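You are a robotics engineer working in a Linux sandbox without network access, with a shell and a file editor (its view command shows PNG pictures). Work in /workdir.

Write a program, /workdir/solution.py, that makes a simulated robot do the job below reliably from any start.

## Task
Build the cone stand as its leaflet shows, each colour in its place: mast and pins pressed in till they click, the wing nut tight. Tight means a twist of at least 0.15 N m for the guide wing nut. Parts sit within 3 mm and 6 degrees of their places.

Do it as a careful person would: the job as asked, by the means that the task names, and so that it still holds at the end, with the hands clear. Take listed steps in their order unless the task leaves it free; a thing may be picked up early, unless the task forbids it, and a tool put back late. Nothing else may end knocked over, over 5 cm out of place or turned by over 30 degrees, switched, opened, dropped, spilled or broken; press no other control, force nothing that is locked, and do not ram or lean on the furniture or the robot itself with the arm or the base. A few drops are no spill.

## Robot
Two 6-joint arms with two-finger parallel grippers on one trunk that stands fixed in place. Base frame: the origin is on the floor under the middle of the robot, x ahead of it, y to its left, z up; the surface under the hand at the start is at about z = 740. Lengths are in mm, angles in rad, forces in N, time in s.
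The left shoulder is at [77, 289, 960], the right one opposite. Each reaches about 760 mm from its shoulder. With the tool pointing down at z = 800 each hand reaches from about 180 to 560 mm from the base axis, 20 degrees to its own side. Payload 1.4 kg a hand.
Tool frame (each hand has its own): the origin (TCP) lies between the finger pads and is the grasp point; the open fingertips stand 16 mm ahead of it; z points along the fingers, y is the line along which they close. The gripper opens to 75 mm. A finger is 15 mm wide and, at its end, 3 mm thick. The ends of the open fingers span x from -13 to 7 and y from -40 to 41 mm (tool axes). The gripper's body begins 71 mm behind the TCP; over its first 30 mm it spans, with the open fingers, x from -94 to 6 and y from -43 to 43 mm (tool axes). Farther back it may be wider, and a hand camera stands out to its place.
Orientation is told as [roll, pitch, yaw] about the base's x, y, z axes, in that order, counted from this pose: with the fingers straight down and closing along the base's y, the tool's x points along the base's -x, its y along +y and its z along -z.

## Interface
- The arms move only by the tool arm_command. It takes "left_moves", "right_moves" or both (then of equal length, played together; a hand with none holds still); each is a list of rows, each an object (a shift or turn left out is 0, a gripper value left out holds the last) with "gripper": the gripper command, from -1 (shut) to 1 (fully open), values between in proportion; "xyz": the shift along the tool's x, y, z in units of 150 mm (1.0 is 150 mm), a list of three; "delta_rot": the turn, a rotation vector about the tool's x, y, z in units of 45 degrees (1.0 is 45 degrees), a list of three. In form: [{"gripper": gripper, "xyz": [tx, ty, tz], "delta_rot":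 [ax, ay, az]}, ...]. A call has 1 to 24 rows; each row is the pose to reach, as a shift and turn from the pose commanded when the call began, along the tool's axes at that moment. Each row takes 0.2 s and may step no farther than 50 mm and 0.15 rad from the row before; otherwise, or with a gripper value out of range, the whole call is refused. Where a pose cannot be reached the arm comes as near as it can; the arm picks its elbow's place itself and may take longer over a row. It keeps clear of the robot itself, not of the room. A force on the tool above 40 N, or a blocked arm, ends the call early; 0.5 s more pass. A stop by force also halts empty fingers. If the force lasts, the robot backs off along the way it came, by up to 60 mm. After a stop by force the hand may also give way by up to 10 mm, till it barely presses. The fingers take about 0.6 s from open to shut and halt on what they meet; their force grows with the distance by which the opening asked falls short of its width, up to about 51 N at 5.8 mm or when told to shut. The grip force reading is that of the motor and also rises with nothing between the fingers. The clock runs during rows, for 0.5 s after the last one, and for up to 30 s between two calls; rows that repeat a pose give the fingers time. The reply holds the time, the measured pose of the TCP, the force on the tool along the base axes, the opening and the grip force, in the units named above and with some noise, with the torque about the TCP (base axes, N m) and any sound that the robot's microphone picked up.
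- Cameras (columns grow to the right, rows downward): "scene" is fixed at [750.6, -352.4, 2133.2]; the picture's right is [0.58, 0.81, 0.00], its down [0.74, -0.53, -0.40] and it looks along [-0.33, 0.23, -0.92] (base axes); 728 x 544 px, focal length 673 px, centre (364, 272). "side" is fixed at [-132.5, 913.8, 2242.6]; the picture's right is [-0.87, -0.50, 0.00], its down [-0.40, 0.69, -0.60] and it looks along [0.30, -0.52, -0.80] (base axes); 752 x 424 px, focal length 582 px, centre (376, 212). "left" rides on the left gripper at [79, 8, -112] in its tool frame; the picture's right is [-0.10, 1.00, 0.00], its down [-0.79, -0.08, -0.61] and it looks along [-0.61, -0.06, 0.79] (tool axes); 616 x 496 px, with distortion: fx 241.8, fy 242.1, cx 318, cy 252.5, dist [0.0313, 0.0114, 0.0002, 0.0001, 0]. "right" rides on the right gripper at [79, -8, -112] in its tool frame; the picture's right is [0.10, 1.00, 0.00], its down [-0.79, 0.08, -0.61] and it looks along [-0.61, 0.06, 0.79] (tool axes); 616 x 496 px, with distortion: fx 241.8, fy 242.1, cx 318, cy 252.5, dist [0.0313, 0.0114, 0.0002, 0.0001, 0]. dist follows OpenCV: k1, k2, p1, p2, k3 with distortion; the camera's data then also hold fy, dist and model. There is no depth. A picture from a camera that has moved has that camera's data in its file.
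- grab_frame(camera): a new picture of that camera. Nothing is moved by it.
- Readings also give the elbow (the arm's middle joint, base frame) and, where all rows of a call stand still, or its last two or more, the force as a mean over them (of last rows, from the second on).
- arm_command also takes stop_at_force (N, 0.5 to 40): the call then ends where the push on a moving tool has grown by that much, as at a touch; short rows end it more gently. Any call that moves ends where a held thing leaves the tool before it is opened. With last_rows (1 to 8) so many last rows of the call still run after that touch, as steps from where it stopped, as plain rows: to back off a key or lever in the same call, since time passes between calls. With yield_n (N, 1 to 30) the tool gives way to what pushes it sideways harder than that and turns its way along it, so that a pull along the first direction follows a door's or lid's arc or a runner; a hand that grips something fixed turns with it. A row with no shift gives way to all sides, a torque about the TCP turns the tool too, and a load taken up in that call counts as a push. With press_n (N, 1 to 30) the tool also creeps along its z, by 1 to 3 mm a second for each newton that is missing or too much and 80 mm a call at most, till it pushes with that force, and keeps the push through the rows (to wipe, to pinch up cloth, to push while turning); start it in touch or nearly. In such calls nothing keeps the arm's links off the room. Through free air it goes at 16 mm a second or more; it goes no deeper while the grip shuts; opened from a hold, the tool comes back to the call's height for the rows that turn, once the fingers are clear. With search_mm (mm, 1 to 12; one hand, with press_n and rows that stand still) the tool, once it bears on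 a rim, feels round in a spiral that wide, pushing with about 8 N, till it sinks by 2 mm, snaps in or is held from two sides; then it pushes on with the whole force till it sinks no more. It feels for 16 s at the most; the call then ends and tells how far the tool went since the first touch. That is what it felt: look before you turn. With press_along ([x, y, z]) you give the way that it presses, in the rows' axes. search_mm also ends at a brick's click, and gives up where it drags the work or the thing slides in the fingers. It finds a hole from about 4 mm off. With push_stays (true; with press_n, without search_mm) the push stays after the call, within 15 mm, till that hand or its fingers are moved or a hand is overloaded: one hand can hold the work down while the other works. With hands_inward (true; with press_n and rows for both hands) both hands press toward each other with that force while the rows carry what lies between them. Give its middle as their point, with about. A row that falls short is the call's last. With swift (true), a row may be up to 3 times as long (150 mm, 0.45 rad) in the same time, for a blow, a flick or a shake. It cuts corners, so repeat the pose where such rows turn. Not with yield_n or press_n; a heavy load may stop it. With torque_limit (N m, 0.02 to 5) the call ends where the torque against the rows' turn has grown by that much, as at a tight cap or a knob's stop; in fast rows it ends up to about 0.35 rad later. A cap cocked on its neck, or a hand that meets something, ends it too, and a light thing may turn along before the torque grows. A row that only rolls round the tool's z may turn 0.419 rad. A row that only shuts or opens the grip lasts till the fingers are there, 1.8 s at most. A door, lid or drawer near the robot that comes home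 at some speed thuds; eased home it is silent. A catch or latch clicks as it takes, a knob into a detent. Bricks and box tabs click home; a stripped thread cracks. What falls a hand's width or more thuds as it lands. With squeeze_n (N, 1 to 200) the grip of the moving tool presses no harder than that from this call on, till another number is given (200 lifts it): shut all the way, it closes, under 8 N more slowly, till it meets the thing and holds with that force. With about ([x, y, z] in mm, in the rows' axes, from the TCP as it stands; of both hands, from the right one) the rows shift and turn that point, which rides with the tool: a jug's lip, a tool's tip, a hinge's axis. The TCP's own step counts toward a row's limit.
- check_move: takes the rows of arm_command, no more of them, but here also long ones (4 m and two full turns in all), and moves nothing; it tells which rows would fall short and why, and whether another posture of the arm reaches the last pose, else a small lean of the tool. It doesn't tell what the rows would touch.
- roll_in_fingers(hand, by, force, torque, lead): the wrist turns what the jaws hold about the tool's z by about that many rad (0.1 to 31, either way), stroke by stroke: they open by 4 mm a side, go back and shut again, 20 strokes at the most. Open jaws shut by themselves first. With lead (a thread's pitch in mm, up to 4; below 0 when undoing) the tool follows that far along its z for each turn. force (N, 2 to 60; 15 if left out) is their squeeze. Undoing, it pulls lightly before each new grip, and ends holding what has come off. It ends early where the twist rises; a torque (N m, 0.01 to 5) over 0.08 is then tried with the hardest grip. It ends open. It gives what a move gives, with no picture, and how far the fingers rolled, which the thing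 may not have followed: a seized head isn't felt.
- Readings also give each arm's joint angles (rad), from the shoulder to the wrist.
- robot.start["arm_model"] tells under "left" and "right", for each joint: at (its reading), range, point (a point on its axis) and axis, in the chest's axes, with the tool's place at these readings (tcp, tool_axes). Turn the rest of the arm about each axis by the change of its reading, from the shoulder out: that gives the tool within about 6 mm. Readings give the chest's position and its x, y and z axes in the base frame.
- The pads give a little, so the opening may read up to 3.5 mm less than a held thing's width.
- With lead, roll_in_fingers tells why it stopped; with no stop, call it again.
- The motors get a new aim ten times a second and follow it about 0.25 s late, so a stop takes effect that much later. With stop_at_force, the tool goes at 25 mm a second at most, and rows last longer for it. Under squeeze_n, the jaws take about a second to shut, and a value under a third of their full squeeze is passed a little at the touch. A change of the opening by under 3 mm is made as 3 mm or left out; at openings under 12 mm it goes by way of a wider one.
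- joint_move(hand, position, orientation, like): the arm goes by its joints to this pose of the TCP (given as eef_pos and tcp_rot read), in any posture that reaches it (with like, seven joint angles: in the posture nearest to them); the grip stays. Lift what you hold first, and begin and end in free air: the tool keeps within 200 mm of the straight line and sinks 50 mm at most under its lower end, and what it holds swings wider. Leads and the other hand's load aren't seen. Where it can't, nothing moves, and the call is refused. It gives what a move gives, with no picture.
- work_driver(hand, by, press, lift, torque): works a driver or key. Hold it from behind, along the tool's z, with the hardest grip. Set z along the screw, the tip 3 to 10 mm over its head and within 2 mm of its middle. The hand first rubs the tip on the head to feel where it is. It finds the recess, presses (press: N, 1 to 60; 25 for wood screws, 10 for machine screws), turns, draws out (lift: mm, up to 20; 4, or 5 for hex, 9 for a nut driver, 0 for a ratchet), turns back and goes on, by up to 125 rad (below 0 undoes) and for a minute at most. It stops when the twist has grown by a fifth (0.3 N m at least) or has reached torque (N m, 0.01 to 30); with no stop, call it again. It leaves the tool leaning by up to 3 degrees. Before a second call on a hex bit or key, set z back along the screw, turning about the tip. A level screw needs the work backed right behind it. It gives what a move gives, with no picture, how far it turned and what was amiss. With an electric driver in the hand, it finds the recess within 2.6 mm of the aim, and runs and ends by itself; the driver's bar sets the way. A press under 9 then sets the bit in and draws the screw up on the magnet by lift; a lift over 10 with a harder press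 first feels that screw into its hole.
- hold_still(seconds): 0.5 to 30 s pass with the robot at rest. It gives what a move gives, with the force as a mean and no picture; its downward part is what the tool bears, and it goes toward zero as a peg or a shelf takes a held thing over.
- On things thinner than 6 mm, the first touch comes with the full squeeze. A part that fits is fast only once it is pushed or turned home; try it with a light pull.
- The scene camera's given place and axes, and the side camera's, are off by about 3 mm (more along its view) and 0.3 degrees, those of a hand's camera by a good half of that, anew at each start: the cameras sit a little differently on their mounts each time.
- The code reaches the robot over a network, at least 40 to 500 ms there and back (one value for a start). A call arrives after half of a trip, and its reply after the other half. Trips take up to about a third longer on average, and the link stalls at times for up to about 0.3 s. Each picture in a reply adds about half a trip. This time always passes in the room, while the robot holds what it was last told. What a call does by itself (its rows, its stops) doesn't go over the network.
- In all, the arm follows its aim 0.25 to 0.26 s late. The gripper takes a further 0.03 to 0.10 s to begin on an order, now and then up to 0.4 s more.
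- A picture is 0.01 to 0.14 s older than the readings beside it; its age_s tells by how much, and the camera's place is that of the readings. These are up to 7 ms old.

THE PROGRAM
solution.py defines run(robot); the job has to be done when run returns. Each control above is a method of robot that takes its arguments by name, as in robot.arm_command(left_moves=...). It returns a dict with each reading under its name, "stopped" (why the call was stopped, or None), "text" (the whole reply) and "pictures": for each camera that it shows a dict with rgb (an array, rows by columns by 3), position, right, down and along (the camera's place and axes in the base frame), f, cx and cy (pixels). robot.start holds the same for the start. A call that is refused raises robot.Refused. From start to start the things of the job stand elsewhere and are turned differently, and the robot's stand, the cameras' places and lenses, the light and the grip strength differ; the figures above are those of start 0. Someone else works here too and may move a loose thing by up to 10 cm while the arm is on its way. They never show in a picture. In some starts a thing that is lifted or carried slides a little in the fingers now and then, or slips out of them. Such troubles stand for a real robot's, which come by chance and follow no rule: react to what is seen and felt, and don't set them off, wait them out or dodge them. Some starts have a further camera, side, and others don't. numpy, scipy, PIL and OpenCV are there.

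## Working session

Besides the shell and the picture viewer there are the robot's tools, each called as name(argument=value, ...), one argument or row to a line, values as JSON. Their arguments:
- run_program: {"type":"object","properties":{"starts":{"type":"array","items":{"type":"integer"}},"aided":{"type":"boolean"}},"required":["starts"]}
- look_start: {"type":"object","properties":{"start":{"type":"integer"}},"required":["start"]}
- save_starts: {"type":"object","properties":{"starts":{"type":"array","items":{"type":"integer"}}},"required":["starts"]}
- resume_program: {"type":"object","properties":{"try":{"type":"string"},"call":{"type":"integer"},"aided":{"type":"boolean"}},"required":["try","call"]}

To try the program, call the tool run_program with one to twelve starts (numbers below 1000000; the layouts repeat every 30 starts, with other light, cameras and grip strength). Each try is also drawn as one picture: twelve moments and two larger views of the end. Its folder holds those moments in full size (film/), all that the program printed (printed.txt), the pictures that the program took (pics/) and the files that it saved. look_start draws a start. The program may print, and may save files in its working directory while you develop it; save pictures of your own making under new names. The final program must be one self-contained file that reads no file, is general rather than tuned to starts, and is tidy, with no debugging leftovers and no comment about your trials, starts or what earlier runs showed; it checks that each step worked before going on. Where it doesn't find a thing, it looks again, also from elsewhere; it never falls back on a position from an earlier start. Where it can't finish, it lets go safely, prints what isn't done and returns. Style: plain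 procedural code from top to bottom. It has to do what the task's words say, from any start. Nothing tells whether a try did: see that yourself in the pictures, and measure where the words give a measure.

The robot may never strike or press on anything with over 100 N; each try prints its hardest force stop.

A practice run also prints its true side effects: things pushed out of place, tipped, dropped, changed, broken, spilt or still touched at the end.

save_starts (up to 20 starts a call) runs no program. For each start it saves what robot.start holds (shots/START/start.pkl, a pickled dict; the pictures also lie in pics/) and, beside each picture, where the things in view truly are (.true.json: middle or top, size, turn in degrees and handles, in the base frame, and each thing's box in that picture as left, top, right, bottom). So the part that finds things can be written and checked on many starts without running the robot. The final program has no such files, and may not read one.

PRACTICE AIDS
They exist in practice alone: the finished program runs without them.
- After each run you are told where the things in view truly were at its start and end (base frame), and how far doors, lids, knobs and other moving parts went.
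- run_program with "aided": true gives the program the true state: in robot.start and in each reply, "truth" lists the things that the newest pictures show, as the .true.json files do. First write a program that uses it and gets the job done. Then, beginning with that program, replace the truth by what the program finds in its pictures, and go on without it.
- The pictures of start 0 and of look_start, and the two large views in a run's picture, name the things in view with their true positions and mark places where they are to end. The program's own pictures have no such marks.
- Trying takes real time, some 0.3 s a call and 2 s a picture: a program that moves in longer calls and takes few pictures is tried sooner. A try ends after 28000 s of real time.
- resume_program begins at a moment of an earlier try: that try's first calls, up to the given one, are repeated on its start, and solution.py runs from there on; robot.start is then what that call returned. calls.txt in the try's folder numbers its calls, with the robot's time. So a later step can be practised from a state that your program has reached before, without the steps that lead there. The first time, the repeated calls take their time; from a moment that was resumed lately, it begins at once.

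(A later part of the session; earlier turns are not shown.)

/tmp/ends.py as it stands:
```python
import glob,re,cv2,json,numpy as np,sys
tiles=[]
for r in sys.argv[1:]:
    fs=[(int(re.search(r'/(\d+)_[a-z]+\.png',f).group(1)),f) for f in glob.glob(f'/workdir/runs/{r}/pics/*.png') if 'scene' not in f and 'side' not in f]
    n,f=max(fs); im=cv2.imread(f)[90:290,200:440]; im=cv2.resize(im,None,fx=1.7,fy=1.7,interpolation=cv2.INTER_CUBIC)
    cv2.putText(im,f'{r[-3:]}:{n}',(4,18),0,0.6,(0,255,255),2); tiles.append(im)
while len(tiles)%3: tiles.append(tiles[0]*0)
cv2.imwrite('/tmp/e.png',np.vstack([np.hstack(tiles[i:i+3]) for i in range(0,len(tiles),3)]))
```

run_program(
  starts=[222,223,224,225,226],
)

```text
start 222: the program ran to its end; ended at 1810 s after 975 calls; force stops 0; side effects: none; picture: runs/056_start222/film.png
truly, at the start (base frame, mm): stand base middle [582.0, -109.0, 762.0], turned -96.0 degrees; cone dish middle [355.0, 131.0, 748.0], turned 4.0 degrees; felt pad middle [463.0, -319.0, 760.0], turned 177.0 degrees; cone holder middle [555.0, -386.0, 773.0], turned -66.0 degrees; topstitch cone middle [482.0, 254.0, 798.0], turned -80.0 degrees; cone dish middle [496.0, 116.0, 748.0], turned 172.0 degrees; felt pad middle [459.0, -391.0, 760.0], turned 177.0 degrees; cone holder middle [474.0, -546.0, 765.0], turned 4.0 degrees; topstitch cone middle [691.0, 239.0, 798.0], turned 170.0 degrees; cone dish middle [611.0, 120.0, 748.0], turned -173.0 degrees; felt pad middle [455.0, -463.0, 760.0], turned 177.0 degrees; cone holder middle [715.0, -412.0, 765.0], turned -16.0 degrees; topstitch cone middle [365.0, 264.0, 798.0], turned 11.0 degrees; mast collar middle [433.0, 34.0, 747.0], turned -109.0 degrees; thread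 guide middle [426.0, -126.0, 754.0], turned -93.0 degrees; brass washer middle [379.0, -387.0, 758.0], turned 177.0 degrees
truly, at the end (base frame, mm): stand base middle [582.0, -109.0, 762.0], turned -96.0 degrees; cone dish middle [561.0, -11.0, 776.0], turned -29.0 degrees; felt pad middle [562.0, -11.0, 774.0], turned -155.0 degrees; cone holder middle [552.0, -106.0, 809.0], turned -54.0 degrees; topstitch cone middle [562.0, -12.0, 834.0], turned -140.0 degrees; cone dish middle [552.0, -106.0, 776.0], turned 152.0 degrees; felt pad middle [553.0, -105.0, 774.0], turned -156.0 degrees; cone holder middle [561.0, -12.0, 809.0], turned 68.0 degrees; topstitch cone middle [552.0, -107.0, 834.0], turned 138.0 degrees; cone dish middle [543.0, -201.0, 776.0], turned 168.0 degrees; felt pad middle [543.0, -201.0, 774.0], turned -158.0 degrees; cone holder middle [543.0, -201.0, 809.0], turned 17.0 degrees; topstitch cone middle [544.0, -201.0, 834.0], turned -46.0 degrees; mast collar middle [626.0, -113.0, 792.0], turned -94.0 degrees; thread guide middle [591.0, -110.0, 973.0], turned -96.0 degrees; brass washer middle [626.0, -114.0, 980.0], turned 37.0 degrees
The cone stand is built.

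start 223: the program ran to its end; ended at 2018 s after 1215 calls; force stops 0; side effects: none; picture: runs/056_start223/film.png
truly, at the start (base frame, mm): stand base middle [532.0, -40.0, 762.0], turned -88.0 degrees; cone dish middle [332.0, 140.0, 748.0], turned -81.0 degrees; felt pad middle [415.0, -263.0, 760.0], turned -180.0 degrees; cone holder middle [491.0, -489.0, 765.0], turned -155.0 degrees; topstitch cone middle [641.0, 303.0, 798.0], turned 167.0 degrees; cone dish middle [457.0, 170.0, 748.0], turned -180.0 degrees; felt pad middle [415.0, -335.0, 760.0], turned -180.0 degrees; cone holder middle [730.0, -343.0, 765.0], turned -61.0 degrees; topstitch cone middle [493.0, 286.0, 798.0], turned -169.0 degrees; cone dish middle [577.0, 174.0, 748.0], turned 177.0 degrees; felt pad middle [415.0, -407.0, 760.0], turned -180.0 degrees; cone holder middle [310.0, -471.0, 765.0], turned 9.0 degrees; topstitch cone middle [330.0, 277.0, 798.0], turned 106.0 degrees; mast collar middle [271.0, -358.0, 747.0], turned -35.0 degrees; thread guide middle [391.0, -48.0, 758.0], turned -88.0 degrees; brass washer middle [335.0, -335.0, 758.0], turned 180.0 degrees
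truly, at the end (base frame, mm): stand base middle [532.0, -40.0, 762.0], turned -88.0 degrees; cone dish middle [499.0, 53.0, 776.0], turned -82.0 degrees; felt pad middle [498.0, 53.0, 774.0], turned -134.0 degrees; cone holder middle [498.0, 54.0, 809.0], turned -89.0 degrees; topstitch cone middle [497.0, 54.0, 834.0], turned 139.0 degrees; cone dish middle [502.0, -42.0, 776.0], turned 168.0 degrees; felt pad middle [504.0, -137.0, 774.0], turned 150.0 degrees; cone holder middle [505.0, -136.0, 809.0], turned -44.0 degrees; topstitch cone middle [501.0, -40.0, 834.0], turned 149.0 degrees; cone dish middle [505.0, -137.0, 776.0], turned 148.0 degrees; felt pad middle [502.0, -41.0, 774.0], turned -145.0 degrees; cone holder middle [502.0, -41.0, 809.0], turned 79.0 degrees; topstitch cone middle [504.0, -137.0, 834.0], turned 61.0 degrees; mast collar middle [577.0, -39.0, 792.0], turned 2.0 degrees; thread guide middle [541.0, -40.0, 973.0], turned -88.0 degrees; brass washer middle [577.0, -39.0, 980.0], turned -157.0 degrees
white: the white cone stands off the middle
The cone stand is built.

start 224: the program ran to its end; ended at 2506 s after 1296 calls; force stops 0; side effects: none; picture: runs/056_start224/film.png
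truly, at the start (base frame, mm): stand base middle [493.0, -103.0, 762.0], turned -87.0 degrees; cone dish middle [295.0, 147.0, 748.0], turned -179.0 degrees; felt pad middle [365.0, -313.0, 760.0], turned 180.0 degrees; cone holder middle [257.0, -511.0, 769.0], turned 87.0 degrees; topstitch cone middle [384.0, 247.0, 798.0], turned -78.0 degrees; cone dish middle [408.0, 119.0, 748.0], turned 165.0 degrees; felt pad middle [365.0, -385.0, 760.0], turned 180.0 degrees; cone holder middle [254.0, -228.0, 765.0], turned 96.0 degrees; topstitch cone middle [549.0, 228.0, 798.0], turned -97.0 degrees; cone dish middle [530.0, 110.0, 748.0], turned 174.0 degrees; felt pad middle [365.0, -457.0, 760.0], turned 180.0 degrees; cone holder middle [653.0, -375.0, 765.0], turned -62.0 degrees; topstitch cone middle [282.0, 243.0, 798.0], turned 176.0 degrees; mast collar middle [488.0, -427.0, 755.0], turned 131.0 degrees; thread guide middle [354.0, -141.0, 755.0], turned 89.0 degrees; brass washer middle [285.0, -385.0, 758.0], turned 180.0 degrees
truly, at the end (base frame, mm): stand base middle [493.0, -103.0, 762.0], turned -87.0 degrees; cone dish middle [459.0, -10.0, 776.0], turned 122.0 degrees; felt pad middle [465.0, -200.0, 774.0], turned -160.0 degrees; cone holder middle [467.0, -199.0, 809.0], turned -174.0 degrees; topstitch cone middle [459.0, -11.0, 834.0], turned -115.0 degrees; cone dish middle [463.0, -105.0, 776.0], turned 136.0 degrees; felt pad middle [463.0, -105.0, 774.0], turned -134.0 degrees; cone holder middle [459.0, -10.0, 809.0], turned 121.0 degrees; topstitch cone middle [462.0, -104.0, 834.0], turned -141.0 degrees; cone dish middle [467.0, -199.0, 776.0], turned 166.0 degrees; felt pad middle [458.0, -9.0, 774.0], turned -121.0 degrees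; cone holder middle [463.0, -105.0, 809.0], turned -30.0 degrees; topstitch cone middle [466.0, -198.0, 834.0], turned 126.0 degrees; mast collar middle [537.0, -101.0, 792.0], turned -177.0 degrees; thread guide middle [502.0, -102.0, 973.0], turned -90.0 degrees; brass washer middle [538.0, -102.0, 980.0], turned -106.0 degrees
collar: the collar is not where it was
collar: the collar is not where it was
collar: the collar was missed by the fingers
collar: the collar was missed by the fingers
collar: the collar was missed by the fingers
dish: the dish is not where it was
blue: the blue has left the fingers
The cone stand is built.

start 225: the program ran to its end; ended at 1751 s after 1071 calls; force stops 0; side effects: none; picture: runs/056_start225/film.png
truly, at the start (base frame, mm): stand base middle [434.0, -108.0, 762.0], turned -87.0 degrees; cone dish middle [249.0, 59.0, 748.0], turned -4.0 degrees; felt pad middle [315.0, -313.0, 760.0], turned 180.0 degrees; cone holder middle [241.0, -287.0, 773.0], turned -136.0 degrees; topstitch cone middle [414.0, 254.0, 798.0], turned 167.0 degrees; cone dish middle [355.0, 106.0, 748.0], turned 176.0 degrees; felt pad middle [315.0, -385.0, 760.0], turned 180.0 degrees; cone holder middle [402.0, -385.0, 773.0], turned 180.0 degrees; topstitch cone middle [529.0, 254.0, 798.0], turned 176.0 degrees; cone dish middle [500.0, 109.0, 748.0], turned -177.0 degrees; felt pad middle [315.0, -457.0, 760.0], turned 180.0 degrees; cone holder middle [654.0, -367.0, 765.0], turned 14.0 degrees; topstitch cone middle [253.0, 209.0, 798.0], turned -156.0 degrees; mast collar middle [217.0, -521.0, 747.0], turned 135.0 degrees; thread guide middle [281.0, -115.0, 758.0], turned -86.0 degrees; brass washer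 middle [235.0, -385.0, 758.0], turned 180.0 degrees
truly, at the end (base frame, mm): stand base middle [434.0, -108.0, 762.0], turned -87.0 degrees; cone dish middle [411.0, -204.0, 776.0], turned -52.0 degrees; felt pad middle [405.0, -109.0, 774.0], turned -33.0 degrees; cone holder middle [405.0, -109.0, 809.0], turned -106.0 degrees; topstitch cone middle [399.0, -15.0, 834.0], turned 125.0 degrees; cone dish middle [399.0, -14.0, 776.0], turned 158.0 degrees; felt pad middle [411.0, -204.0, 774.0], turned 166.0 degrees; cone holder middle [399.0, -15.0, 809.0], turned -111.0 degrees; topstitch cone middle [405.0, -109.0, 834.0], turned 78.0 degrees; cone dish middle [404.0, -109.0, 776.0], turned 137.0 degrees; felt pad middle [400.0, -15.0, 774.0], turned -102.0 degrees; cone holder middle [411.0, -204.0, 809.0], turned -6.0 degrees; topstitch cone middle [410.0, -204.0, 834.0], turned 145.0 degrees; mast collar middle [479.0, -105.0, 792.0], turned -86.0 degrees; thread guide middle [443.0, -107.0, 973.0], turned -87.0 degrees; brass washer middle [479.0, -106.0, 980.0], turned -100.0 degrees
pad: the pad has left the fingers
The cone stand is built.

start 226: the program ran to its end; ended at 2011 s after 1145 calls; force stops 1, the hardest at 40 N; side effects: none; picture: runs/056_start226/film.png
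truly, at the start (base frame, mm): stand base middle [485.0, 61.0, 762.0], turned -93.0 degrees; cone dish middle [279.0, 251.0, 748.0], turned 174.0 degrees; felt pad middle [365.0, -163.0, 760.0], turned 180.0 degrees; cone holder middle [705.0, -329.0, 765.0], turned 114.0 degrees; topstitch cone middle [445.0, 412.0, 798.0], turned -59.0 degrees; cone dish middle [400.0, 297.0, 748.0], turned -172.0 degrees; felt pad middle [365.0, -235.0, 760.0], turned 180.0 degrees; cone holder middle [565.0, -376.0, 765.0], turned -180.0 degrees; topstitch cone middle [603.0, 398.0, 798.0], turned -47.0 degrees; cone dish middle [531.0, 286.0, 748.0], turned -176.0 degrees; felt pad middle [365.0, -307.0, 760.0], turned 180.0 degrees; cone holder middle [251.0, -363.0, 765.0], turned 34.0 degrees; topstitch cone middle [312.0, 410.0, 798.0], turned 33.0 degrees; mast collar middle [350.0, -92.0, 747.0], turned 157.0 degrees; thread guide middle [317.0, 54.0, 758.0], turned -89.0 degrees; brass washer middle [285.0, -235.0, 758.0], turned 180.0 degrees
truly, at the end (base frame, mm): stand base middle [485.0, 61.0, 762.0], turned -93.0 degrees; cone dish middle [450.0, -31.0, 776.0], turned 143.0 degrees; felt pad middle [454.0, 64.0, 774.0], turned -175.0 degrees; cone holder middle [456.0, 63.0, 809.0], turned 166.0 degrees; topstitch cone middle [461.0, 158.0, 834.0], turned 124.0 degrees; cone dish middle [461.0, 158.0, 776.0], turned 167.0 degrees; felt pad middle [460.0, 157.0, 774.0], turned -139.0 degrees; cone holder middle [461.0, 158.0, 809.0], turned -97.0 degrees; topstitch cone middle [454.0, 64.0, 834.0], turned -60.0 degrees; cone dish middle [455.0, 63.0, 776.0], turned 149.0 degrees; felt pad middle [450.0, -31.0, 774.0], turned -54.0 degrees; cone holder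 middle [450.0, -32.0, 809.0], turned 153.0 degrees; topstitch cone middle [449.0, -31.0, 834.0], turned -30.0 degrees; mast collar middle [530.0, 59.0, 792.0], turned 178.0 degrees; thread guide middle [494.0, 61.0, 973.0], turned -94.0 degrees; brass washer middle [530.0, 58.0, 980.0], turned -123.0 degrees
pad: the pad has left the fingers
holder: the holder is not where it was
gold: the gold has left the fingers
gold: the gold has not come to rest in its place
blue: the blue cone stands off the middle
The cone stand is built.
```

```bash
cd /workdir; python3 /tmp/ends.py 056_start222 056_start223 056_start224 056_start225 056_start226; for t in runs/056_start*; do echo $t $(stat -c %y $t/printed.txt | cut -c12-16); done; cp solution.py old/solution_056.py
```

```text
runs/056_start222 15:56
runs/056_start223 16:07
runs/056_start224 16:21
runs/056_start225 16:00
runs/056_start226 15:59
```

View /tmp/e.png

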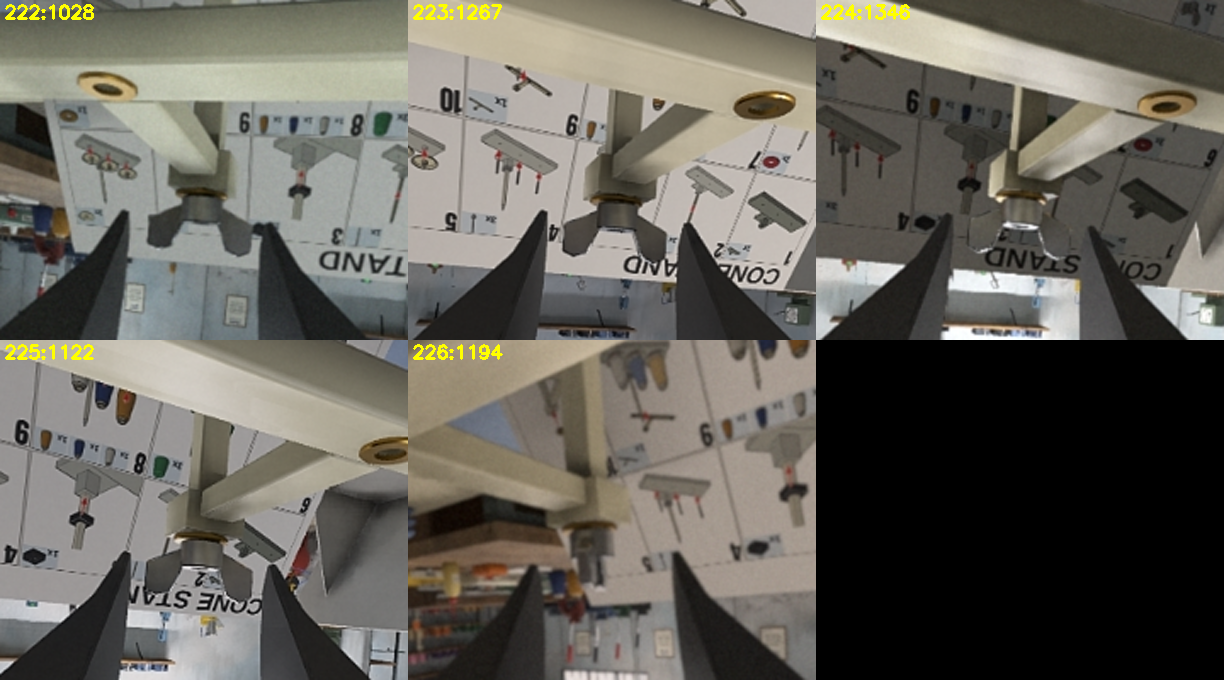

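```bash
cd /workdir; cat runs/056_start226/printed.txt; head -5 runs/056_start226/calls.txt | cut -c1-250; grep -n -i -E "40 N|overload|force limit|above" runs/056_start226/calls.txt | cut -c1-300 | head; echo ---; grep -n -i "stop" runs/056_start226/calls.txt | cut -c1-220 | head -30; echo ---; grep -n -E "^(import|from) |open\(|imwrite|imread|pickle|truth|np\.(save|load)|DEV|start [0-9]" solution.py; cmp solution.py old/solution_056.py && echo same
```

```text
pad: the pad has left the fingers
holder: the holder is not where it was
gold: the gold has left the fingers
gold: the gold has not come to rest in its place
blue: the blue cone stands off the middle
The cone stand is built.
1 3.3 s arm_command
2 6.6 s arm_command
3 11.1 s arm_command
4 11.3 s grab_frame
5 25.3 s arm_command
---
---
6:import re
8:import cv2
9:import numpy as np
10:from scipy.sparse.csgraph import dijkstra
11:from scipy.spatial import cKDTree
12:from scipy.spatial.transform import Rotation
same
```

View /workdir/runs/056_start226/film.png

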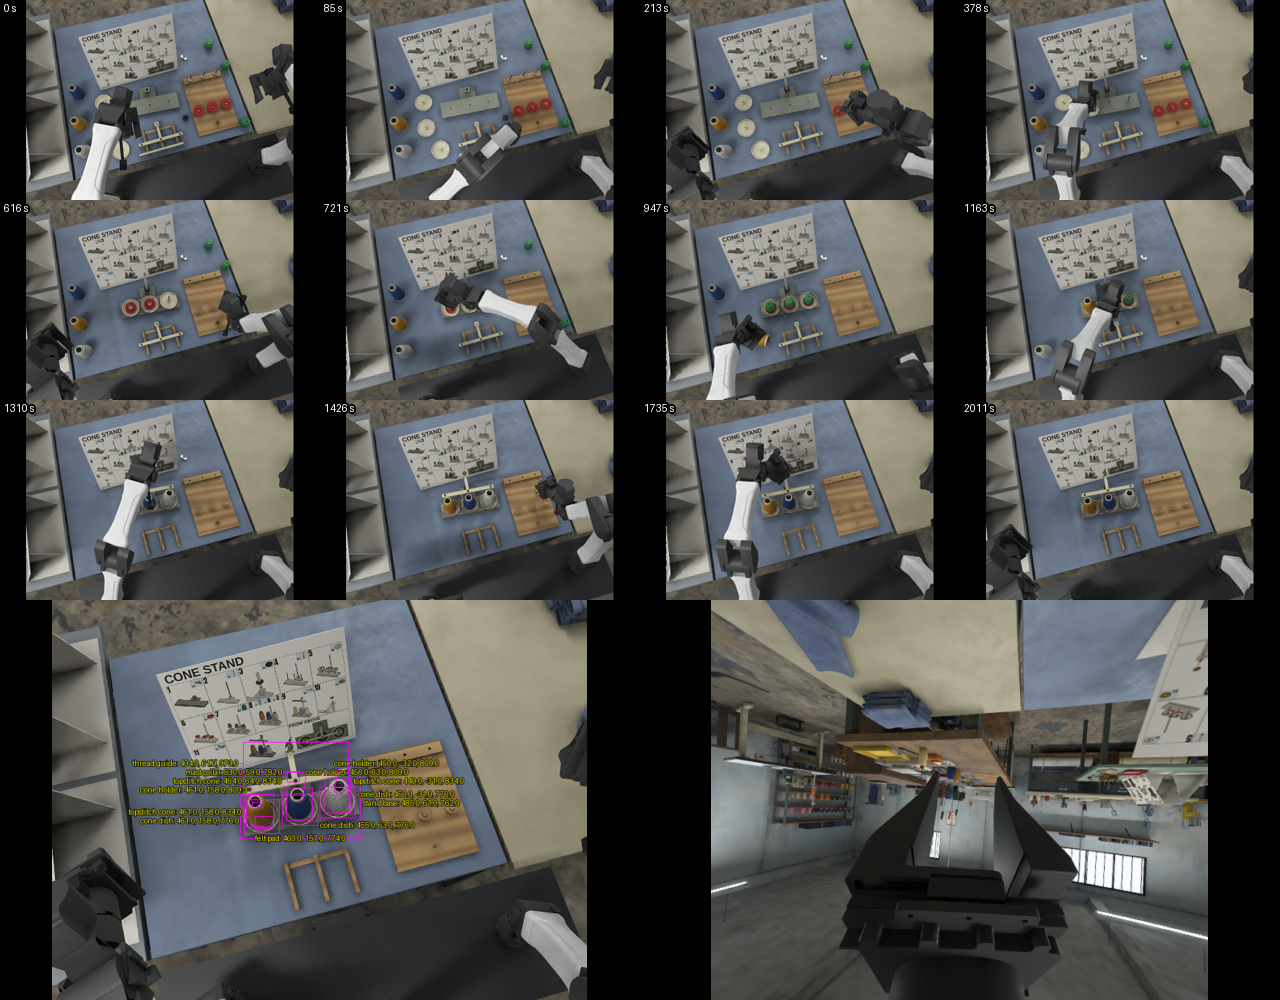

